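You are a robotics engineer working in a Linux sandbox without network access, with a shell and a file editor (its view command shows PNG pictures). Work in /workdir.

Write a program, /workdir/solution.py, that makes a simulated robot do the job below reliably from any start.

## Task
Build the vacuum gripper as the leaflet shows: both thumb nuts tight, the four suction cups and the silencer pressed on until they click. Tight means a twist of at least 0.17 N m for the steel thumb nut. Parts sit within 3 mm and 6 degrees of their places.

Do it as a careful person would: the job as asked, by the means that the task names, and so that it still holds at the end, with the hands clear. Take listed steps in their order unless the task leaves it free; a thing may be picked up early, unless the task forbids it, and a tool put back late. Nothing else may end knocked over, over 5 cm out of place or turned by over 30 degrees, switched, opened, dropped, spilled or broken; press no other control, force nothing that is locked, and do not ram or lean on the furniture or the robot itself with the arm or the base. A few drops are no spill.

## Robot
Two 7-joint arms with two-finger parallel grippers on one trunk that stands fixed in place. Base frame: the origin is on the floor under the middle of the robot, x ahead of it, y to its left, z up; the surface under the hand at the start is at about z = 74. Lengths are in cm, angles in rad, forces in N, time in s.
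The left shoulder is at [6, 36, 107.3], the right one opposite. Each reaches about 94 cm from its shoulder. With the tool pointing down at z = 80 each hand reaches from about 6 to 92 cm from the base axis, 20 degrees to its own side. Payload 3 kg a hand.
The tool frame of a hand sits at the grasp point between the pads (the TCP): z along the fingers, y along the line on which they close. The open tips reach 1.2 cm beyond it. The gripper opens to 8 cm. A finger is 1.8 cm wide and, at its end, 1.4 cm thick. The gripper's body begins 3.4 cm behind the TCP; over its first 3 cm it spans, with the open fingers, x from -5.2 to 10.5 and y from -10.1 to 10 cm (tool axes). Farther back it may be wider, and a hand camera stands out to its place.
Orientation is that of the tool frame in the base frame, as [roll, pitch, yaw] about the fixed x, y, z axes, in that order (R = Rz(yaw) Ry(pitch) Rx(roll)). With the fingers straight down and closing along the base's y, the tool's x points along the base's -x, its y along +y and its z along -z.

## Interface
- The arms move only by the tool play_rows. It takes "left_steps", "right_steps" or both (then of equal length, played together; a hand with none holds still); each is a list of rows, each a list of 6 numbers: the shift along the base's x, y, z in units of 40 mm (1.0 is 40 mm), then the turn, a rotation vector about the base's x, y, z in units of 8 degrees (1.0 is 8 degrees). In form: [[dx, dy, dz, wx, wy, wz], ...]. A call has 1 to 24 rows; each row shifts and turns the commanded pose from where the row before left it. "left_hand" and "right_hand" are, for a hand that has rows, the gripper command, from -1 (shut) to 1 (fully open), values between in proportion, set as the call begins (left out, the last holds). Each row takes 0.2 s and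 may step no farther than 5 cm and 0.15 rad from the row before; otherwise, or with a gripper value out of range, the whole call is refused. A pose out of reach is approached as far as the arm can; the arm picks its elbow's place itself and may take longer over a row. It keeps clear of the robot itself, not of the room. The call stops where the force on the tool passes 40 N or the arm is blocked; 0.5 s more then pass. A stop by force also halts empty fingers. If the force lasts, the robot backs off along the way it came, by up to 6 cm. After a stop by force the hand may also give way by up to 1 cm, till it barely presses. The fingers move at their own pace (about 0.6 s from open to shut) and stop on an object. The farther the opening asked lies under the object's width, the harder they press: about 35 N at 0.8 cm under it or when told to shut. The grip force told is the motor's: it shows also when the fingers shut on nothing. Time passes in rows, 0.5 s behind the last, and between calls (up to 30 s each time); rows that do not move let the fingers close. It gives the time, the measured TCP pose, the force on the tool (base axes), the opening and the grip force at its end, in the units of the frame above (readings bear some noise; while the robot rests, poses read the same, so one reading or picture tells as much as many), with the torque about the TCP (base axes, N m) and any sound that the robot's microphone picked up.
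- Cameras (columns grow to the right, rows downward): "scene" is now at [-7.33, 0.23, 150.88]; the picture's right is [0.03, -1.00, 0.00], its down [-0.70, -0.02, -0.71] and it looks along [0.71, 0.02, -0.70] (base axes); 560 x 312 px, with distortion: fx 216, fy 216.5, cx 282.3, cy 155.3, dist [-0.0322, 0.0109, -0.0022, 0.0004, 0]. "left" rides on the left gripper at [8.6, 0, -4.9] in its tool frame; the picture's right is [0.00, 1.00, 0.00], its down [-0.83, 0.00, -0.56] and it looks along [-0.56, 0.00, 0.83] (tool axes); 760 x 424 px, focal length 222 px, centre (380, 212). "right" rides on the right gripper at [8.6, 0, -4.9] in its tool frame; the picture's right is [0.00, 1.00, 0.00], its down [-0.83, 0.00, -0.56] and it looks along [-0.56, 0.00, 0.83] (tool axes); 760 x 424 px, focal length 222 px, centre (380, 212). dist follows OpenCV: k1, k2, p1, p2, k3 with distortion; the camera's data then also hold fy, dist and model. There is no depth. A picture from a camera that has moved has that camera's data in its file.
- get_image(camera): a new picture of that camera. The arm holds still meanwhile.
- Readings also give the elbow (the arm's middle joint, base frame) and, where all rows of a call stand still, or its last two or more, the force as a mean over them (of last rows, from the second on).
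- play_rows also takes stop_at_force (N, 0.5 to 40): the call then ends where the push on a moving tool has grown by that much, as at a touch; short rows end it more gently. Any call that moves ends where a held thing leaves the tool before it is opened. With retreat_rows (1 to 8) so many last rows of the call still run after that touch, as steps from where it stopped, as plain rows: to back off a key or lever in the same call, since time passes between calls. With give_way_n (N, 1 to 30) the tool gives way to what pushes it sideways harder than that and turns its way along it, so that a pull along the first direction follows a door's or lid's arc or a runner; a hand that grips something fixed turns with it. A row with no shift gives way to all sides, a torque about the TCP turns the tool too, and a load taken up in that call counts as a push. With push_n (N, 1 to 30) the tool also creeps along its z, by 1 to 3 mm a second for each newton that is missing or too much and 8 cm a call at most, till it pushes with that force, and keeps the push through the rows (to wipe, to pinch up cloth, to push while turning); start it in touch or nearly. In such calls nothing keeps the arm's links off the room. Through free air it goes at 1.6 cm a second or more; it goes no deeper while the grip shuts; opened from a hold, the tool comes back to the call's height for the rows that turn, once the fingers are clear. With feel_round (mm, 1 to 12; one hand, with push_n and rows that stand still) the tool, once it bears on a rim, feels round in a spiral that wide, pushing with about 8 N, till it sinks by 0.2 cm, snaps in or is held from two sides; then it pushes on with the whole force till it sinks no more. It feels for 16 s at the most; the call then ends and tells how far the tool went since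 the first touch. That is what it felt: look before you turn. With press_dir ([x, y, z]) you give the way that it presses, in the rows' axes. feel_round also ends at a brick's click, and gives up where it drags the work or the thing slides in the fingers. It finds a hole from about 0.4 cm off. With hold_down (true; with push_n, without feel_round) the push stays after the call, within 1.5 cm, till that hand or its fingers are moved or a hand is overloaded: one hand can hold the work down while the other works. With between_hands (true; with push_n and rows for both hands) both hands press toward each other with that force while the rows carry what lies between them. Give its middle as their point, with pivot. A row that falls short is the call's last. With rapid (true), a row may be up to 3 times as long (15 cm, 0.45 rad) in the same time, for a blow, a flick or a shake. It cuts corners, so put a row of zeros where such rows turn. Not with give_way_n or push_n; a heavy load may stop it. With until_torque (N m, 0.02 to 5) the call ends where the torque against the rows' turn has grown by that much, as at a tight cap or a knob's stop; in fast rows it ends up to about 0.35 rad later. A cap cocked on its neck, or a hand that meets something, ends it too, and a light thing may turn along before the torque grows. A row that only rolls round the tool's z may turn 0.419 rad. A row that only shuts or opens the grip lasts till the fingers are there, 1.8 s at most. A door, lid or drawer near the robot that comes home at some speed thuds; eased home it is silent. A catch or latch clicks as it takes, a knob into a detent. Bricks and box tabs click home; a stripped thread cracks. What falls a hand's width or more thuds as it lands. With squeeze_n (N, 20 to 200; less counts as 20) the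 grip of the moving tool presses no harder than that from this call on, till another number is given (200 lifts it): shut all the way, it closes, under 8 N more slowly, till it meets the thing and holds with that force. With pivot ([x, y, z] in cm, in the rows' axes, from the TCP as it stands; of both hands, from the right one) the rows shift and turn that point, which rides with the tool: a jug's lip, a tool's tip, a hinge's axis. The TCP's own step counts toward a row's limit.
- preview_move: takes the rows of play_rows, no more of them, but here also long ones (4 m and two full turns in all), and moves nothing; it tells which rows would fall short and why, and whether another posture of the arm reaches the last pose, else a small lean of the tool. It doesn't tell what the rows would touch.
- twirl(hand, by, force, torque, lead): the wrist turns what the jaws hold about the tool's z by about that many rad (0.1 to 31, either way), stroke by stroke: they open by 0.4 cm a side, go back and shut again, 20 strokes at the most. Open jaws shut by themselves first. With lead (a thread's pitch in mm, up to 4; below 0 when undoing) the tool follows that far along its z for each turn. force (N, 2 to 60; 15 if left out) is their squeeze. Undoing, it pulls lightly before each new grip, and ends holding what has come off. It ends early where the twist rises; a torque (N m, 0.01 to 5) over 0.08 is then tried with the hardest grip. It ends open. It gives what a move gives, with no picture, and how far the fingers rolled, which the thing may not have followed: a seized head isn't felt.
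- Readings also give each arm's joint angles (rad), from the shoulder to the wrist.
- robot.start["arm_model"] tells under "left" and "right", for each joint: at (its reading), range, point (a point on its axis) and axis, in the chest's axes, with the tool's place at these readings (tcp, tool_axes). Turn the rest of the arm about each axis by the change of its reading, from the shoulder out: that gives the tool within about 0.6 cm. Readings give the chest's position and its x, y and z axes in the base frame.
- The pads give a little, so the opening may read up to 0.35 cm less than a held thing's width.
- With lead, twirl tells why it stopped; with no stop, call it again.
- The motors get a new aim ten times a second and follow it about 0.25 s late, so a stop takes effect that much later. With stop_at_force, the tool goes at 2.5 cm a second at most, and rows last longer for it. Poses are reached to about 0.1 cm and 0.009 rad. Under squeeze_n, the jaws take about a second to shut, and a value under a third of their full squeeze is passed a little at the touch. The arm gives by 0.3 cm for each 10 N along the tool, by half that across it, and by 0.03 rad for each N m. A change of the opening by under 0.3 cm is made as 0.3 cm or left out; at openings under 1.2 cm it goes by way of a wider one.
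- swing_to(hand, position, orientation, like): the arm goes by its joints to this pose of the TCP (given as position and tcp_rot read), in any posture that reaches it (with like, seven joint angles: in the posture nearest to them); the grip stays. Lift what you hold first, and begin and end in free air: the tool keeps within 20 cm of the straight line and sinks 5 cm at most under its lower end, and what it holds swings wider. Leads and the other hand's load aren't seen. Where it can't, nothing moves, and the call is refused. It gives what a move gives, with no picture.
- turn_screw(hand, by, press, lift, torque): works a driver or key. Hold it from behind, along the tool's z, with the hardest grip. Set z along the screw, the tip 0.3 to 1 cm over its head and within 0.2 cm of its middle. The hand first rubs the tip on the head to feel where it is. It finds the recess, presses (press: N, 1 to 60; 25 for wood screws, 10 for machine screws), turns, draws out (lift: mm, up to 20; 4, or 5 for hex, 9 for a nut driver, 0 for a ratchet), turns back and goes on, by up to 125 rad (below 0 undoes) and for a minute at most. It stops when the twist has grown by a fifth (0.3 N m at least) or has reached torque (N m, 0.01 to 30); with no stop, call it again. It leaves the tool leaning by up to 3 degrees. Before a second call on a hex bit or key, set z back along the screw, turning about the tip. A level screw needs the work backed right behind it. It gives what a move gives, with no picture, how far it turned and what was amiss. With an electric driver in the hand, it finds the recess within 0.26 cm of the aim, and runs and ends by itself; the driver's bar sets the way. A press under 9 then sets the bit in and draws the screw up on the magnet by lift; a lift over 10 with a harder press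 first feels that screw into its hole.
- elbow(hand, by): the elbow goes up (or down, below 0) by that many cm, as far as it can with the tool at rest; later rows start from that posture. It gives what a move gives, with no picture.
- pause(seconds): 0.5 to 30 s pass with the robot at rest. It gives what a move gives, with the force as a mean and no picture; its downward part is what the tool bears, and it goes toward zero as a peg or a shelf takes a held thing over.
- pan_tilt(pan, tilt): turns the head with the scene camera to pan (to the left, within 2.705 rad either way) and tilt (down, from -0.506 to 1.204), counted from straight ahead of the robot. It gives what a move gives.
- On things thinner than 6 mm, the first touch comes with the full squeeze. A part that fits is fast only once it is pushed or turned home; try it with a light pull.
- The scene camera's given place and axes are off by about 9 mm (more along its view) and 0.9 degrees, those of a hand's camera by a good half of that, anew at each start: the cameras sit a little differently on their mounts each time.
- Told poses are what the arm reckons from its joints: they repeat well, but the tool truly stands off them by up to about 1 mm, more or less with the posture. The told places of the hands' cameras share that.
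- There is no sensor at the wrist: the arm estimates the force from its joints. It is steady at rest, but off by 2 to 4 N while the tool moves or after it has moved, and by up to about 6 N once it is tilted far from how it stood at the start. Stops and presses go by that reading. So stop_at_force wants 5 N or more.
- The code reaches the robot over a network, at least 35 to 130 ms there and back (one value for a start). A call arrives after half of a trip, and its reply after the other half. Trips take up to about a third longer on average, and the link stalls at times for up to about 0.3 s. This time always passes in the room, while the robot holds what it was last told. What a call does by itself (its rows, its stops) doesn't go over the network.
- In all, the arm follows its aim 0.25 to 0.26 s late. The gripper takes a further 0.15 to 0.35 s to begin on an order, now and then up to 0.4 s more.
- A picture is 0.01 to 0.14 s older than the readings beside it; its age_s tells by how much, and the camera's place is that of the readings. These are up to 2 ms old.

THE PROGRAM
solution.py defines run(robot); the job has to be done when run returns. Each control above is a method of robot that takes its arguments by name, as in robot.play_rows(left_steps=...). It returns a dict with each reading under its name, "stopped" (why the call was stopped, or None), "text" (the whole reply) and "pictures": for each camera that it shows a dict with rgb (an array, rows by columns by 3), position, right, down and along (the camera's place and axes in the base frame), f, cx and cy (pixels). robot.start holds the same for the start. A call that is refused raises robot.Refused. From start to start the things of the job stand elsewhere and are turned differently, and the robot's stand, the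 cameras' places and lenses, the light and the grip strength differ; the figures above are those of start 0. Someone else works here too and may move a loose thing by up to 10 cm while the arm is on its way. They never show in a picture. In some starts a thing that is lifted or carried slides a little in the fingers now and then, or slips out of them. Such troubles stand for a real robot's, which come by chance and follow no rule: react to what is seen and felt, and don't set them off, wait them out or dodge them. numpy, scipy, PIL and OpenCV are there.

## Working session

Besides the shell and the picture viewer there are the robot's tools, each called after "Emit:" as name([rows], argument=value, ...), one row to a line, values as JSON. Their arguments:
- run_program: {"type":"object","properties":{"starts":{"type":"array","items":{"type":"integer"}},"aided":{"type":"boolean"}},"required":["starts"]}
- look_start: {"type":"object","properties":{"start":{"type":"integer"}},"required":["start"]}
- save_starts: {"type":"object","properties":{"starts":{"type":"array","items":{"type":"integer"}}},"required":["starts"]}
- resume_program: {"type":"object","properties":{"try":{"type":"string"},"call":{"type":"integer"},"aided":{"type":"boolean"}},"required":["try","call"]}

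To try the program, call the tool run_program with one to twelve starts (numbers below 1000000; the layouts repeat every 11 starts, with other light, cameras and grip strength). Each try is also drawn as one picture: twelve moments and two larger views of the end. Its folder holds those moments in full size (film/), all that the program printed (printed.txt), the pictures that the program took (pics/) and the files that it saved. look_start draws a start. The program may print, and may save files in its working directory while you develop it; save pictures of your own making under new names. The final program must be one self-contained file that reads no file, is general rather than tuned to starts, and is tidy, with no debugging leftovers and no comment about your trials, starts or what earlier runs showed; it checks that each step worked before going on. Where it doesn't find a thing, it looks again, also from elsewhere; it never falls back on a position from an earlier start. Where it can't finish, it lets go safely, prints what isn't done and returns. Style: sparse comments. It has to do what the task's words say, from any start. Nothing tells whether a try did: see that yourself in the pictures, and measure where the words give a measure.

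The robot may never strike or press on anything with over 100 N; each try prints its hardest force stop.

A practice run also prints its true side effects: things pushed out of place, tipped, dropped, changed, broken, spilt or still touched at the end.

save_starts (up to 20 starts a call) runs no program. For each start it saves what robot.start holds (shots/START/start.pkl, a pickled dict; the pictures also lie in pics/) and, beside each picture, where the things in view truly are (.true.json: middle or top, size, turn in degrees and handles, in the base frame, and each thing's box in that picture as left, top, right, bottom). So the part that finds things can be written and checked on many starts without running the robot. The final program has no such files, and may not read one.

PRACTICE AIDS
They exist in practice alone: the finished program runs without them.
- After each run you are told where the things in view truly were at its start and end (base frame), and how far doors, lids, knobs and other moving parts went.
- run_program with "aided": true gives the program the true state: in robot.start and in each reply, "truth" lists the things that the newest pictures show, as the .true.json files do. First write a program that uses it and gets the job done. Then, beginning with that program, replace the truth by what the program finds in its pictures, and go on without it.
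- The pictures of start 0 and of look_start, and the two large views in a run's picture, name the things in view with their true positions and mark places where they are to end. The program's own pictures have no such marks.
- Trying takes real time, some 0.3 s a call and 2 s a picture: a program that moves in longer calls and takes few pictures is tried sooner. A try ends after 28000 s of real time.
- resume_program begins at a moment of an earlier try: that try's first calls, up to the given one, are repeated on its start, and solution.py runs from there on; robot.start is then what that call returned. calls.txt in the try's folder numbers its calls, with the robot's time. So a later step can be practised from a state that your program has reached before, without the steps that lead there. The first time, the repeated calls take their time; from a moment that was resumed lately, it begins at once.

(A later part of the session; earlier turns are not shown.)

Emit:
run_program(starts=[0,1,2,3,4,5,6,7,8,9,10], aided=true)

```text
start 0: the program ran to its end; ended at 11 s after 18 calls; force stops 0; side effects: none; picture: runs/012_start0/film.png
truly, at the start (base frame, cm): gripper manifold middle [73.6, 6.5, 76.2], turned -94.0 degrees; brass cup stem middle [58.1, 8.5, 76.1], turned 74.0 degrees; brass cup stem middle [86.1, 2.6, 76.1], turned 50.0 degrees; brass cup stem middle [77.2, 34.5, 76.1], turned -14.0 degrees; brass cup stem middle [92.0, -12.2, 76.1], turned -96.0 degrees; clamp bar middle [63.1, 35.3, 74.5], turned 16.0 degrees; clamp bar middle [82.7, 12.1, 74.5], turned -105.0 degrees; suction cup middle [71.3, 20.4, 75.1], turned -26.0 degrees; suction cup middle [64.5, 12.2, 75.1], turned 116.0 degrees; suction cup middle [70.6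, -29.8, 75.1], turned 26.0 degrees; suction cup middle [62.4, -21.5, 75.1], turned 21.0 degrees; steel thumb nut middle [68.9, -14.6, 74.7], turned 30.0 degrees; steel thumb nut middle [60.9, -3.8, 74.7], turned -53.0 degrees; silencer cartridge middle [61.7, 20.8, 74.7], turned -95.0 degrees; silencer block middle [67.0, -7.0, 74.9], turned -90.0 degrees; cup board middle [80.5, -14.0, 74.7], turned -90.0 degrees
truly, at the end (base frame, cm): gripper manifold middle [73.6, 6.5, 76.2], turned -94.0 degrees; brass cup stem middle [58.1, 8.5, 76.1], turned 74.0 degrees; brass cup stem middle [86.1, 2.6, 76.1], turned 50.0 degrees; brass cup stem middle [77.2, 34.5, 76.1], turned -14.0 degrees; brass cup stem middle [92.0, -12.2, 76.1], turned -96.0 degrees; clamp bar middle [63.1, 35.3, 74.5], turned 16.0 degrees; clamp bar middle [82.7, 12.1, 74.5], turned -105.0 degrees; suction cup middle [71.3, 20.4, 75.1], turned -26.0 degrees; suction cup middle [64.5, 12.2, 75.1], turned 116.0 degrees; suction cup middle [70.6, -29.8, 75.1], turned 26.0 degrees; suction cup middle [62.4, -21.5, 75.1], turned 21.0 degrees; steel thumb nut middle [68.9, -14.6, 74.7], turned 30.0 degrees; steel thumb nut middle [60.9, -3.8, 74.7], turned -53.0 degrees; silencer cartridge middle [61.7, 20.8, 74.7], turned -95.0 degrees; cup board middle [80.5, -14.0, 74.7], turned -90.0 degrees; stem block middle [82.0, 26.0, 74.7], turned -90.0 degrees
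1843.4937970638275
1872.7929763793945

start 1: the program ran to its end; ended at 13 s after 18 calls; force stops 0; side effects: none; picture: runs/012_start1/film.png
truly, at the start (base frame, cm): gripper manifold middle [80.4, 6.4, 76.2], turned -95.0 degrees; brass cup stem middle [86.9, 39.6, 76.1], turned 48.0 degrees; brass cup stem middle [64.8, 12.3, 76.1], turned 97.0 degrees; brass cup stem middle [73.5, 20.8, 76.1], turned 49.0 degrees; brass cup stem middle [62.5, 17.1, 76.1], turned 173.0 degrees; clamp bar middle [59.8, 41.7, 74.5], turned -91.0 degrees; clamp bar middle [65.1, 37.7, 74.5], turned -78.0 degrees; suction cup middle [67.5, 16.3, 75.1], turned 42.0 degrees; suction cup middle [64.7, -18.1, 75.1], turned -76.0 degrees; suction cup middle [65.8, 3.1, 75.1], turned -166.0 degrees; suction cup middle [60.5, -5.2, 75.1], turned -22.0 degrees; steel thumb nut middle [69.5, 28.0, 74.7], turned -128.0 degrees; steel thumb nut middle [89.3, -20.3, 74.7], turned 95.0 degrees; silencer cartridge middle [86.9, 21.0, 74.7], turned -175.0 degrees; silencer block middle [67.0, -2.0, 74.9], turned -90.0 degrees; cup board middle [80.5, -9.0, 74.7], turned -90.0 degrees
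truly, at the end (base frame, cm): gripper manifold middle [80.4, 6.4, 76.2], turned -95.0 degrees; brass cup stem middle [86.9, 39.6, 76.1], turned 48.0 degrees; brass cup stem middle [64.8, 12.3, 76.1], turned 97.0 degrees; brass cup stem middle [73.5, 20.8, 76.1], turned 49.0 degrees; brass cup stem middle [62.5, 17.1, 76.1], turned 173.0 degrees; clamp bar middle [59.8, 41.7, 74.5], turned -91.0 degrees; clamp bar middle [65.1, 37.7, 74.5], turned -78.0 degrees; suction cup middle [67.5, 16.3, 75.1], turned 42.0 degrees; suction cup middle [64.7, -18.1, 75.1], turned -76.0 degrees; suction cup middle [65.8, 3.1, 75.1], turned -166.0 degrees; suction cup middle [60.5, -5.2, 75.1], turned -22.0 degrees; steel thumb nut middle [69.5, 28.0, 74.7], turned -128.0 degrees; steel thumb nut middle [89.3, -20.3, 74.7], turned 95.0 degrees; silencer cartridge middle [86.9, 21.0, 74.7], turned -175.0 degrees; cup board middle [80.5, -9.0, 74.7], turned -90.0 degrees; stem block middle [82.0, 31.0, 74.7], turned -90.0 degrees
1844.318167924881
1875.7689411640167

start 2: the program ran to its end; ended at 13 s after 18 calls; force stops 0; side effects: none; picture: runs/012_start2/film.png
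truly, at the start (base frame, cm): gripper manifold middle [87.0, -5.5, 76.2], turned -92.0 degrees; brass cup stem middle [73.5, -8.4, 76.1], turned 64.0 degrees; brass cup stem middle [77.2, 3.9, 76.1], turned 66.0 degrees; brass cup stem middle [80.9, 19.1, 76.1], turned 84.0 degrees; brass cup stem middle [60.7, 1.6, 76.1], turned -71.0 degrees; clamp bar middle [73.8, -0.5, 74.5], turned -4.0 degrees; clamp bar middle [69.9, 18.2, 74.5], turned -172.0 degrees; suction cup middle [72.2, -13.2, 75.1], turned 162.0 degrees; suction cup middle [86.4, -16.7, 75.1], turned -76.0 degrees; suction cup middle [76.3, -45.3, 75.1], turned -94.0 degrees; suction cup middle [58.9, -42.8, 75.1], turned -11.0 degrees; steel thumb nut middle [57.7, -27.0, 74.7], turned 94.0 degrees; steel thumb nut middle [71.8, -45.6, 74.7], turned -14.0 degrees; silencer cartridge middle [64.0, 6.7, 74.7], turned 159.0 degrees; silencer block middle [67.0, -22.0, 74.9], turned -90.0 degrees; cup board middle [80.5, -29.0, 74.7], turned -90.0 degrees
truly, at the end (base frame, cm): gripper manifold middle [87.0, -5.5, 76.2], turned -92.0 degrees; brass cup stem middle [73.5, -8.4, 76.1], turned 64.0 degrees; brass cup stem middle [77.2, 3.9, 76.1], turned 66.0 degrees; brass cup stem middle [80.9, 19.1, 76.1], turned 84.0 degrees; brass cup stem middle [60.7, 1.6, 76.1], turned -71.0 degrees; clamp bar middle [73.8, -0.5, 74.5], turned -4.0 degrees; clamp bar middle [69.9, 18.2, 74.5], turned -172.0 degrees; suction cup middle [72.2, -13.2, 75.1], turned 162.0 degrees; suction cup middle [86.4, -16.7, 75.1], turned -76.0 degrees; suction cup middle [76.3, -45.3, 75.1], turned -94.0 degrees; suction cup middle [58.9, -42.8, 75.1], turned -11.0 degrees; steel thumb nut middle [57.7, -27.0, 74.7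], turned 94.0 degrees; steel thumb nut middle [71.8, -45.6, 74.7], turned -14.0 degrees; silencer cartridge middle [64.0, 6.7, 74.7], turned 159.0 degrees; stem block middle [82.0, 11.0, 74.7], turned -90.0 degrees; silencer block middle [67.0, -22.0, 74.9], turned -90.0 degrees
1819.4840021133423
1854.8297770023346

start 3: the program ran to its end; ended at 12 s after 18 calls; force stops 0; side effects: none; picture: runs/012_start3/film.png
truly, at the start (base frame, cm): gripper manifold middle [73.0, 0.2, 76.2], turned -4.0 degrees; brass cup stem middle [90.2, 5.9, 76.1], turned 20.0 degrees; brass cup stem middle [68.8, -13.9, 76.1], turned 17.0 degrees; brass cup stem middle [74.4, 17.3, 76.1], turned 9.0 degrees; brass cup stem middle [85.1, -9.9, 76.1], turned -63.0 degrees; clamp bar middle [61.8, 15.3, 74.5], turned -49.0 degrees; clamp bar middle [59.2, 0.9, 74.5], turned 83.0 degrees; suction cup middle [64.7, -9.9, 75.1], turned -159.0 degrees; suction cup middle [66.0, -27.6, 75.1], turned -160.0 degrees; suction cup middle [80.2, -10.2, 75.1], turned -174.0 degrees; suction cup middle [89.9, -8.7, 75.1], turned 54.0 degrees; steel thumb nut middle [86.3, -37.7, 74.7], turned 17.0 degrees; steel thumb nut middle [74.1, -15.5, 74.7], turned 176.0 degrees; silencer cartridge middle [79.4, -14.8, 74.7], turned 12.0 degrees; silencer block middle [67.0, -22.0, 74.9], turned -90.0 degrees; cup board middle [80.5, -29.0, 74.7], turned -90.0 degrees
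truly, at the end (base frame, cm): gripper manifold middle [73.0, 0.2, 76.2], turned -4.0 degrees; brass cup stem middle [90.2, 5.9, 76.1], turned 20.0 degrees; brass cup stem middle [68.8, -13.9, 76.1], turned 17.0 degrees; brass cup stem middle [74.4, 17.3, 76.1], turned 9.0 degrees; brass cup stem middle [85.1, -9.9, 76.1], turned -63.0 degrees; clamp bar middle [61.8, 15.3, 74.5], turned -49.0 degrees; clamp bar middle [59.2, 0.9, 74.5], turned 83.0 degrees; suction cup middle [64.7, -9.9, 75.1], turned -159.0 degrees; suction cup middle [66.0, -27.6, 75.1], turned -160.0 degrees; suction cup middle [80.2, -10.2, 75.1], turned -174.0 degrees; suction cup middle [89.9, -8.7, 75.1], turned 54.0 degrees; steel thumb nut middle [86.3, -37.7, 74.7], turned 17.0 degrees; steel thumb nut middle [74.1, -15.5, 74.7], turned 176.0 degrees; silencer cartridge middle [79.4, -14.8, 74.7], turned 12.0 degrees; stem block middle [82.0, 11.0, 74.7], turned -90.0 degrees; silencer block middle [67.0, -22.0, 74.9], turned -90.0 degrees
1842.8496026992798
1873.5395276546478

start 4: the program ran to its end; ended at 12 s after 18 calls; force stops 0; side effects: none; picture: runs/012_start4/film.png
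truly, at the start (base frame, cm): gripper manifold middle [61.5, -4.2, 76.2], turned -94.0 degrees; brass cup stem middle [73.6, -12.3, 76.1], turned 90.0 degrees; brass cup stem middle [74.1, 24.3, 76.1], turned 120.0 degrees; brass cup stem middle [60.0, 8.2, 76.1], turned -22.0 degrees; brass cup stem middle [85.1, -10.1, 76.1], turned -45.0 degrees; clamp bar middle [77.2, -4.6, 74.5], turned -1.0 degrees; clamp bar middle [63.1, 19.4, 74.5], turned -116.0 degrees; suction cup middle [72.1, -38.2, 75.1], turned -34.0 degrees; suction cup middle [79.5, -19.9, 75.1], turned 73.0 degrees; suction cup middle [71.8, 2.2, 75.1], turned -174.0 degrees; suction cup middle [60.5, -17.7, 75.1], turned -60.0 degrees; steel thumb nut middle [59.9, -25.6, 74.7], turned -89.0 degrees; steel thumb nut middle [70.0, -16.3, 74.7], turned -109.0 degrees; silencer cartridge middle [81.0, 1.2, 74.7], turned -55.0 degrees; silencer block middle [67.0, -22.0, 74.9], turned -90.0 degrees; stem block middle [82.0, 11.0, 74.7], turned -90.0 degrees
truly, at the end (base frame, cm): gripper manifold middle [61.5, -4.2, 76.2], turned -94.0 degrees; brass cup stem middle [73.6, -12.3, 76.1], turned 90.0 degrees; brass cup stem middle [74.1, 24.3, 76.1], turned 120.0 degrees; brass cup stem middle [60.0, 8.2, 76.1], turned -22.0 degrees; brass cup stem middle [85.1, -10.1, 76.1], turned -45.0 degrees; clamp bar middle [77.2, -4.6, 74.5], turned -1.0 degrees; clamp bar middle [63.1, 19.4, 74.5], turned -116.0 degrees; suction cup middle [72.1, -38.2, 75.1], turned -34.0 degrees; suction cup middle [79.5, -19.9, 75.1], turned 73.0 degrees; suction cup middle [71.8, 2.2, 75.1], turned -174.0 degrees; suction cup middle [60.5, -17.7, 75.1], turned -60.0 degrees; steel thumb nut middle [59.9, -25.6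, 74.7], turned -89.0 degrees; steel thumb nut middle [70.0, -16.3, 74.7], turned -109.0 degrees; silencer cartridge middle [81.0, 1.2, 74.7], turned -55.0 degrees; stem block middle [82.0, 11.0, 74.7], turned -90.0 degrees; silencer block middle [67.0, -22.0, 74.9], turned -90.0 degrees
1865.1715500354767
1890.3795790672302

start 5: the program ran to its end; ended at 13 s after 18 calls; force stops 0; side effects: none; picture: runs/012_start5/film.png
truly, at the start (base frame, cm): gripper manifold middle [79.2, -20.9, 76.2], turned -66.0 degrees; brass cup stem middle [82.0, 15.7, 76.1], turned 48.0 degrees; brass cup stem middle [68.0, -26.5, 76.1], turned 103.0 degrees; brass cup stem middle [90.2, -24.1, 76.1], turned -97.0 degrees; brass cup stem middle [61.3, -11.8, 76.1], turned -1.0 degrees; clamp bar middle [61.0, -0.9, 74.5], turned 169.0 degrees; clamp bar middle [63.2, 13.9, 74.5], turned 22.0 degrees; suction cup middle [85.3, -7.1, 75.1], turned -120.0 degrees; suction cup middle [68.3, -21.2, 75.1], turned -118.0 degrees; suction cup middle [68.3, -14.9, 75.1], turned -155.0 degrees; suction cup middle [70.4, -45.6, 75.1], turned -106.0 degrees; steel thumb nut middle [89.5, -39.4, 74.7], turned -17.0 degrees; steel thumb nut middle [79.1, -6.9, 74.7], turned -46.0 degrees; silencer cartridge middle [63.5, -17.2, 74.7], turned -90.0 degrees; silencer block middle [67.0, -32.0, 74.9], turned -90.0 degrees; cup board middle [80.5, -39.0, 74.7], turned -90.0 degrees
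truly, at the end (base frame, cm): gripper manifold middle [79.2, -20.9, 76.2], turned -66.0 degrees; brass cup stem middle [82.0, 15.7, 76.1], turned 48.0 degrees; brass cup stem middle [68.0, -26.5, 76.1], turned 103.0 degrees; brass cup stem middle [90.2, -24.1, 76.1], turned -97.0 degrees; brass cup stem middle [61.3, -11.8, 76.1], turned -1.0 degrees; clamp bar middle [61.0, -0.9, 74.5], turned 169.0 degrees; clamp bar middle [63.2, 13.9, 74.5], turned 22.0 degrees; suction cup middle [85.3, -7.1, 75.1], turned -120.0 degrees; suction cup middle [68.3, -21.2, 75.1], turned -118.0 degrees; suction cup middle [68.3, -14.9, 75.1], turned -155.0 degrees; suction cup middle [70.4, -45.6, 75.1], turned -106.0 degrees; steel thumb nut middle [89.5, -39.4, 74.7], turned -17.0 degrees; steel thumb nut middle [79.1, -6.9, 74.7], turned -46.0 degrees; silencer cartridge middle [63.5, -17.2, 74.7], turned -90.0 degrees; silencer block middle [67.0, -32.0, 74.9], turned -90.0 degrees; stem block middle [82.0, 1.0, 74.7], turned -90.0 degrees
1819.4935894012451
(69, 24, 93) None [ 68.87 -24.14  93.08]
1854.3629009723663

start 6: the program ran to its end; ended at 10 s after 18 calls; force stops 0; side effects: none; picture: runs/012_start6/film.png
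truly, at the start (base frame, cm): gripper manifold middle [69.7, 9.9, 76.2], turned 156.0 degrees; brass cup stem middle [66.2, 40.2, 76.1], turned -28.0 degrees; brass cup stem middle [65.7, 28.5, 76.1], turned -175.0 degrees; brass cup stem middle [57.0, 14.9, 76.1], turned 126.0 degrees; brass cup stem middle [71.3, 27.2, 76.1], turned -14.0 degrees; clamp bar middle [57.4, 28.1, 74.5], turned -92.0 degrees; clamp bar middle [66.6, 22.7, 74.5], turned -177.0 degrees; suction cup middle [82.2, 18.0, 75.1], turned 167.0 degrees; suction cup middle [69.5, -17.8, 74.9], turned -75.0 degrees; suction cup middle [84.4, 5.9, 75.1], turned 145.0 degrees; suction cup middle [89.2, 20.1, 75.1], turned 165.0 degrees; steel thumb nut middle [89.0, 11.7, 74.7], turned -140.0 degrees; steel thumb nut middle [60.6, -19.1, 74.7], turned -16.0 degrees; silencer cartridge middle [77.4, 22.7, 74.7], turned -15.0 degrees; silencer block middle [67.0, -2.0, 74.9], turned -90.0 degrees; cup board middle [78.1, -14.1, 74.7], turned -118.0 degrees
truly, at the end (base frame, cm): gripper manifold middle [69.7, 9.9, 76.2], turned 156.0 degrees; brass cup stem middle [66.2, 40.2, 76.1], turned -28.0 degrees; brass cup stem middle [65.7, 28.5, 76.1], turned -175.0 degrees; brass cup stem middle [57.0, 14.9, 76.1], turned 126.0 degrees; brass cup stem middle [71.3, 27.2, 76.1], turned -14.0 degrees; clamp bar middle [57.4, 28.1, 74.5], turned -92.0 degrees; clamp bar middle [66.6, 22.7, 74.5], turned -177.0 degrees; suction cup middle [82.2, 18.0, 75.1], turned 167.0 degrees; suction cup middle [69.5, -17.8, 74.9], turned -75.0 degrees; suction cup middle [84.4, 5.9, 75.1], turned 145.0 degrees; suction cup middle [89.2, 20.1, 75.1], turned 165.0 degrees; steel thumb nut middle [89.0, 11.7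, 74.7], turned -140.0 degrees; steel thumb nut middle [60.6, -19.1, 74.7], turned -16.0 degrees; silencer cartridge middle [77.4, 22.7, 74.7], turned -15.0 degrees; cup board middle [78.1, -14.1, 74.7], turned -118.0 degrees; stem block middle [82.0, 31.0, 74.7], turned -90.0 degrees
1866.3392395973206
1890.2642600536346

start 7: the program ran to its end; ended at 11 s after 18 calls; force stops 0; side effects: none; picture: runs/012_start7/film.png
truly, at the start (base frame, cm): gripper manifold middle [80.2, 7.0, 76.2], turned -94.0 degrees; brass cup stem middle [67.9, 6.0, 76.1], turned -92.0 degrees; brass cup stem middle [68.5, 11.0, 76.1], turned -11.0 degrees; brass cup stem middle [63.5, 0.4, 76.1], turned 43.0 degrees; brass cup stem middle [70.0, -3.5, 76.1], turned -86.0 degrees; clamp bar middle [87.4, 30.9, 74.5], turned -19.0 degrees; clamp bar middle [68.5, 24.3, 74.5], turned -104.0 degrees; suction cup middle [65.5, -6.5, 75.1], turned 1.0 degrees; suction cup middle [67.5, -20.3, 75.1], turned 108.0 degrees; suction cup middle [71.0, -26.2, 75.1], turned 126.0 degrees; suction cup middle [88.5, -11.2, 75.1], turned 2.0 degrees; steel thumb nut middle [61.8, 5.0, 74.7], turned 97.0 degrees; steel thumb nut middle [71.9, -34.1, 74.7], turned -79.0 degrees; silencer cartridge middle [59.7, -10.1, 74.7], turned -36.0 degrees; stem block middle [82.0, 21.0, 74.7], turned -90.0 degrees; silencer block middle [67.0, -12.0, 74.9], turned -90.0 degrees
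truly, at the end (base frame, cm): gripper manifold middle [80.2, 7.0, 76.2], turned -94.0 degrees; brass cup stem middle [67.9, 6.0, 76.1], turned -92.0 degrees; brass cup stem middle [68.5, 11.0, 76.1], turned -11.0 degrees; brass cup stem middle [63.5, 0.4, 76.1], turned 43.0 degrees; brass cup stem middle [70.0, -3.5, 76.1], turned -86.0 degrees; clamp bar middle [87.4, 30.9, 74.5], turned -19.0 degrees; clamp bar middle [68.5, 24.3, 74.5], turned -104.0 degrees; suction cup middle [65.5, -6.5, 75.1], turned 1.0 degrees; suction cup middle [67.5, -20.3, 75.1], turned 108.0 degrees; suction cup middle [71.0, -26.2, 75.1], turned 126.0 degrees; suction cup middle [88.5, -11.2, 75.1], turned 2.0 degrees; steel thumb nut middle [61.8, 5.0, 74.7], turned 97.0 degrees; steel thumb nut middle [71.9, -34.1, 74.7], turned -79.0 degrees; silencer cartridge middle [59.7, -10.1, 74.7], turned -36.0 degrees; cup board middle [78.5, -17.8, 74.7], turned -102.0 degrees; stem block middle [82.0, 21.0, 74.7], turned -90.0 degrees
1866.1734046936035
1890.2327332496643

start 8: the program ran to its end; ended at 14 s after 18 calls; force stops 0; side effects: none; picture: runs/012_start8/film.png
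truly, at the start (base frame, cm): gripper manifold middle [69.9, 1.0, 76.2], turned 9.0 degrees; brass cup stem middle [61.4, 13.1, 76.1], turned 52.0 degrees; brass cup stem middle [57.3, 6.2, 76.1], turned 138.0 degrees; brass cup stem middle [78.3, 11.3, 76.1], turned 83.0 degrees; brass cup stem middle [70.8, 25.9, 76.1], turned -37.0 degrees; clamp bar middle [63.3, 25.1, 74.5], turned 109.0 degrees; clamp bar middle [84.7, 33.6, 74.5], turned 143.0 degrees; suction cup middle [82.9, 12.2, 75.1], turned 8.0 degrees; suction cup middle [66.0, -30.6, 75.1], turned 27.0 degrees; suction cup middle [68.7, -22.1, 75.0], turned -83.0 degrees; suction cup middle [71.2, 11.4, 75.1], turned 114.0 degrees; steel thumb nut middle [78.9, -11.5, 74.7], turned -108.0 degrees; steel thumb nut middle [65.7, -22.4, 74.7], turned -1.0 degrees; silencer cartridge middle [86.7, 10.5, 74.7], turned 2.0 degrees; silencer block middle [67.0, -12.0, 74.9], turned -90.0 degrees; stem block middle [82.0, 21.0, 74.7], turned -90.0 degrees
truly, at the end (base frame, cm): gripper manifold middle [69.9, 1.0, 76.2], turned 9.0 degrees; brass cup stem middle [61.4, 13.1, 76.1], turned 52.0 degrees; brass cup stem middle [57.3, 6.2, 76.1], turned 138.0 degrees; brass cup stem middle [78.3, 11.3, 76.1], turned 83.0 degrees; brass cup stem middle [70.8, 25.9, 76.1], turned -37.0 degrees; clamp bar middle [63.3, 25.1, 74.5], turned 109.0 degrees; clamp bar middle [84.7, 33.6, 74.5], turned 143.0 degrees; suction cup middle [82.9, 12.2, 75.1], turned 8.0 degrees; suction cup middle [66.0, -30.6, 75.1], turned 27.0 degrees; suction cup middle [68.7, -22.1, 75.0], turned -83.0 degrees; suction cup middle [71.2, 11.4, 75.1], turned 114.0 degrees; steel thumb nut middle [78.9, -11.5, 74.7], turned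 -108.0 degrees; steel thumb nut middle [65.7, -22.4, 74.7], turned -1.0 degrees; silencer cartridge middle [86.7, 10.5, 74.7], turned 2.0 degrees; cup board middle [76.3, -22.0, 74.7], turned -90.0 degrees; stem block middle [82.0, 21.0, 74.7], turned -90.0 degrees
1819.5214512348175
1856.2123591899872

start 9: the program ran to its end; ended at 11 s after 18 calls; force stops 0; side effects: none; picture: runs/012_start9/film.png
truly, at the start (base frame, cm): gripper manifold middle [81.8, -11.4, 76.2], turned 178.0 degrees; brass cup stem middle [63.7, -8.2, 76.1], turned 17.0 degrees; brass cup stem middle [70.8, -24.2, 76.1], turned 175.0 degrees; brass cup stem middle [83.0, 10.7, 76.1], turned -102.0 degrees; brass cup stem middle [66.0, -2.5, 76.1], turned 173.0 degrees; clamp bar middle [64.7, -17.9, 74.5], turned 81.0 degrees; clamp bar middle [64.2, 1.3, 74.5], turned -2.0 degrees; suction cup middle [61.4, -34.7, 75.1], turned 109.0 degrees; suction cup middle [63.0, -39.4, 75.1], turned 114.0 degrees; suction cup middle [70.2, -10.9, 75.1], turned 0.0 degrees; suction cup middle [86.3, -21.7, 75.1], turned 160.0 degrees; steel thumb nut middle [75.2, -27.7, 74.7], turned 161.0 degrees; steel thumb nut middle [71.4, -20.0, 74.7], turned 33.0 degrees; silencer cartridge middle [81.0, -52.6, 74.7], turned -119.0 degrees; silencer block middle [67.0, -32.0, 74.9], turned -90.0 degrees; cup board middle [80.5, -39.0, 74.7], turned -90.0 degrees
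truly, at the end (base frame, cm): gripper manifold middle [81.8, -11.4, 76.2], turned 178.0 degrees; brass cup stem middle [63.7, -8.2, 76.1], turned 17.0 degrees; brass cup stem middle [70.8, -24.2, 76.1], turned 175.0 degrees; brass cup stem middle [83.0, 10.7, 76.1], turned -102.0 degrees; brass cup stem middle [66.0, -2.5, 76.1], turned 173.0 degrees; clamp bar middle [64.7, -17.9, 74.5], turned 81.0 degrees; clamp bar middle [64.2, 1.3, 74.5], turned -2.0 degrees; suction cup middle [61.4, -34.7, 75.1], turned 109.0 degrees; suction cup middle [63.0, -39.4, 75.1], turned 114.0 degrees; suction cup middle [70.2, -10.9, 75.1], turned 0.0 degrees; suction cup middle [86.3, -21.7, 75.1], turned 160.0 degrees; steel thumb nut middle [75.2, -27.7, 74.7], turned 161.0 degrees; steel thumb nut middle [71.4, -20.0, 74.7], turned 33.0 degrees; silencer cartridge middle [81.0, -52.6, 74.7], turned -119.0 degrees; silencer block middle [67.0, -32.0, 74.9], turned -90.0 degrees; stem block middle [82.0, 1.0, 74.7], turned -90.0 degrees
1819.6263661384583
1851.338830947876

start 10: the program ran to its end; ended at 10 s after 18 calls; force stops 0; side effects: none; picture: runs/012_start10/film.png
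truly, at the start (base frame, cm): gripper manifold middle [78.8, 13.5, 76.2], turned -110.0 degrees; brass cup stem middle [68.9, 32.7, 76.1], turned -18.0 degrees; brass cup stem middle [58.0, 30.3, 76.1], turned 46.0 degrees; brass cup stem middle [67.7, 21.3, 76.1], turned -172.0 degrees; brass cup stem middle [64.0, 4.2, 76.1], turned -160.0 degrees; clamp bar middle [73.1, 38.6, 74.5], turned -6.0 degrees; clamp bar middle [61.4, 21.0, 74.5], turned -107.0 degrees; suction cup middle [85.2, 0.4, 75.1], turned 168.0 degrees; suction cup middle [63.5, -20.1, 75.1], turned 172.0 degrees; suction cup middle [80.9, -20.4, 75.1], turned 132.0 degrees; suction cup middle [75.5, 1.2, 75.1], turned 31.0 degrees; steel thumb nut middle [89.3, 10.3, 74.7], turned 111.0 degrees; steel thumb nut middle [63.8, -10.9, 74.7], turned 148.0 degrees; silencer cartridge middle [63.0, 12.4, 74.7], turned -80.0 degrees; silencer block middle [67.0, -2.0, 74.9], turned -90.0 degrees; cup board middle [80.5, -9.0, 74.7], turned -90.0 degrees
truly, at the end (base frame, cm): gripper manifold middle [78.8, 13.5, 76.2], turned -110.0 degrees; brass cup stem middle [68.9, 32.7, 76.1], turned -18.0 degrees; brass cup stem middle [58.0, 30.3, 76.1], turned 46.0 degrees; brass cup stem middle [67.7, 21.3, 76.1], turned -172.0 degrees; brass cup stem middle [64.0, 4.2, 76.1], turned -160.0 degrees; clamp bar middle [73.1, 38.6, 74.5], turned -6.0 degrees; clamp bar middle [61.4, 21.0, 74.5], turned -107.0 degrees; suction cup middle [85.2, 0.4, 75.1], turned 168.0 degrees; suction cup middle [63.5, -20.1, 75.1], turned 172.0 degrees; suction cup middle [80.9, -20.4, 75.1], turned 132.0 degrees; suction cup middle [75.5, 1.2, 75.1], turned 31.0 degrees; steel thumb nut middle [89.3, 10.3, 74.7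], turned 111.0 degrees; steel thumb nut middle [63.8, -10.9, 74.7], turned 148.0 degrees; silencer cartridge middle [63.0, 12.4, 74.7], turned -80.0 degrees; cup board middle [80.5, -9.0, 74.7], turned -90.0 degrees; stem block middle [82.0, 31.0, 74.7], turned -90.0 degrees
1843.7599730491638
1870.8825988769531
```

```bash
cd /workdir; ls; ls dev runs; cat dev/p1_motion.py
```

```text
dev
pics
runs
shots
solution.py
start0
dev:
P0.pkl
ba0.py
base.py
exp.py
fit0.py
m0.npy
mont.py
p1_motion.py

runs:
002_start0
003_start0
004_start0
005_start0
006_start0
007_start0
008_start1
008_start2
008_start3
008_start4
009_start0
010_start0
011_start0
012_start0
012_start1
012_start10
012_start2
012_start3
012_start4
012_start5
012_start6
012_start7
012_start8
012_start9
"""Builds the vacuum gripper: stems, clamp bars, thumb nuts, suction cups, silencer. Lengths in cm."""
import itertools

import cv2
import numpy as np
from scipy import ndimage
from scipy.optimize import least_squares
from scipy.spatial.transform import Rotation

X, Y, Z = np.eye(3)
DOWN = np.diag([-1.0, 1.0, -1.0])
SIDES = ("left", "right")
TIP = 1.2
TRAVEL = 11.5


class Trouble(Exception):
    """A step went wrong; the bench is looked over again before going on."""


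# ---------------------------------------------------------------- geometry

def unit(v):
    return v / np.maximum(np.linalg.norm(v, axis=-1, keepdims=True), 1e-9)


def rot(v):
    return cv2.Rodrigues(np.asarray(v, float))[0]


def rotvec(R):
    return Rotation.from_matrix(R).as_rotvec()


def pose(R=np.eye(3), p=(0, 0, 0)):
    T = np.eye(4)
    T[:3, :3], T[:3, 3] = R, p
    return T


def inv(T):
    return pose(T[:3, :3].T, -T[:3, :3].T @ T[:3, 3])


def apply(T, points):
    return np.asarray(points, float) @ T[:3, :3].T + T[:3, 3]


def shifted(T, d):
    return pose(T[:3, :3], T[:3, 3] + d)


def at_height(T, z):
    return shifted(T, Z * (z - T[2, 3]))


def backed(T, d):
    return shifted(T, -d * T[:3, 2])


def turned(T, v, about):
    R = rot(v)
    return pose(R @ T[:3, :3], R @ (T[:3, 3] - about) + about)


def swing(a, b):
    """Rotation vector of the shortest turn from direction a to b."""
    c = np.cross(a, b)
    return unit(c) * np.arctan2(np.linalg.norm(c), a @ b)


def tool(p, yaw=0.0, pitch=0.0, roll=0.0):
    """Tool pose; a pitch above 0 lowers the camera's side."""
    return pose(rot(Z * yaw) @ rot(-Y * pitch) @ rot(X * roll) @ DOWN, p)


def wrap(a):
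    return (a + np.pi) % (2 * np.pi) - np.pi


# ---------------------------------------------------------------- arms

class Arm:
    def __init__(self, bot, side):
        start = bot.robot.start
        model = start["arm_model"][side]
        points, z = np.array(model["point"]), np.array(model["tool_axes"])[2]
        hand = np.array(model["tcp"]) - points[4]
        self.bot, self.side = bot, side
        self.shoulder = np.array(start["chest position"]) + points[1]
        self.out = np.sign(self.shoulder[1])
        self.span = np.linalg.norm(points[3] - points[1]) + np.linalg.norm(points[4] - points[3])
        self.drop = hand @ z
        self.offset = np.linalg.norm(hand - self.drop * z)
        self.sense = -np.sign(np.array(model["axis"][6]) @ z)
        self.limits = model["range"][6]
        self.width = 8.0
        self.rest = tool([44, 46 * self.out, 97])
        self.aim = self.pose

    def read(self, name):
        return self.bot.reading[f"{self.side}_{name}"]

    @property
    def pose(self):
        return pose(Rotation.from_euler("xyz", self.read("tcp_rot")).as_matrix(), self.read("position"))

    def wrist(self, T):
        """Wrist point, reach to spare and last joint's angle for tool poses T."""
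        z = T[..., :3, 2]
        flange = T[..., :3, 3] - self.drop * z
        u = flange - self.shoulder
        u = unit(u - z * (u * z).sum(-1, keepdims=True))
        point = flange - self.offset * u
        x = -T[..., :3, 0]
        angle = self.sense * np.arctan2((np.cross(u, x) * -z).sum(-1), (u * x).sum(-1))
        middle = np.mean(self.limits)
        return point, self.span - np.linalg.norm(point - self.shoulder, axis=-1), wrap(angle - middle) + middle

    def reaches(self, T, spare=1.0):
        _, left, angle = self.wrist(T)
        return (left > spare) & (angle > self.limits[0] + 0.2) & (angle < self.limits[1] - 0.2)

    def between(self, A, B, step, turn):
        """Poses from A to B, rolling the way round that the last joint allows."""
        lean = swing(A[:3, 2], B[:3, 2])
        rest = A[:3, :3].T @ rot(-lean) @ B[:3, :3]
        roll = np.arctan2(rest[1, 0], rest[0, 0])
        if abs(roll) > 0.5:
            wanted = self.sense * (self.wrist(A)[2] - self.wrist(B)[2])
            roll = wanted + wrap(roll - wanted)
        shift = B[:3, 3] - A[:3, 3]
        n = max(1, int(np.ceil(max(np.linalg.norm(shift) / step, np.hypot(roll, np.linalg.norm(lean)) / turn))))
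        return [pose(rot(lean * f) @ A[:3, :3] @ rot(Z * roll * f), A[:3, 3] + shift * f)
                for f in np.arange(1, n + 1) / n]

    def route(self, *goals, step=4.8, turn=0.33):
        """Poses through the goals, with a short rest at each corner."""
        poses = [self.aim]
        for k, goal in enumerate(goals):
            poses += [poses[-1]] * (k > 0) + self.between(poses[-1], goal, step, turn)
        return poses[1:]

    def move(self, *goals, width=None, step=4.8, **options):
        return self.bot.play({self: self.route(*goals, step=step)}, {self: width}, **options)

    def grip(self, width, rows=1):
        self.bot.play({self: [self.aim] * rows}, {self: width})
        return self.read("opening")


class Bot:
    def __init__(self, robot):
        self.robot, self.reading = robot, robot.start
        self.arms = [Arm(self, side) for side in SIDES]
        self.sounds = ""

    def other(self, arm):
        return self.arms[arm is self.arms[0]]

    def note(self, reading):
        self.reading = reading
        self.sounds += " ".join(line for line in reading["text"].split("\n") if line.startswith("heard"))

    def play(self, routes, widths=None, **options):
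        """Runs the arms through their poses; returns why it stopped, if it did."""
        n = max(len(r) for r in routes.values())
        for first in range(0, n, 24):
            call, goals, longest = {}, {}, 0.0
            for arm, route in routes.items():
                poses = [arm.aim] + [route[min(k, len(route) - 1)] for k in range(first, min(first + 24, n))]
                rows = np.array([np.r_[(B[:3, 3] - A[:3, 3]) / 4, np.degrees(rotvec(B[:3, :3] @ A[:3, :3].T)) / 8]
                                 for A, B in zip(poses, poses[1:])])
                longest = max(longest, np.radians(8) * np.linalg.norm(rows[:, 3:], axis=1).max())
                call[f"{arm.side}_steps"], goals[arm] = rows.round(5).tolist(), poses[-1]
                width = (widths or {}).get(arm)
                if first == 0 and width is not None and width != arm.width:
                    call[f"{arm.side}_hand"], arm.width = float(np.clip(width / 4 - 1, -1, 1)), width
            if longest > 0.148:
                call["rapid"] = True
            self.note(self.robot.play_rows(**call, **options))
            stopped = self.reading["stopped"]
            for arm, goal in goals.items():
                now = arm.pose
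                astray = np.linalg.norm(now[:3, 3] - goal[:3, 3]) > 0.25 or \
                    np.linalg.norm(rotvec(now[:3, :3] @ goal[:3, :3].T)) > 0.03
                pressing = abs(arm.read("ft_force")[2]) > 6 and not stopped
                arm.aim = now if stopped or (astray and not pressing) else goal
            if stopped:
                return stopped
        return None
```

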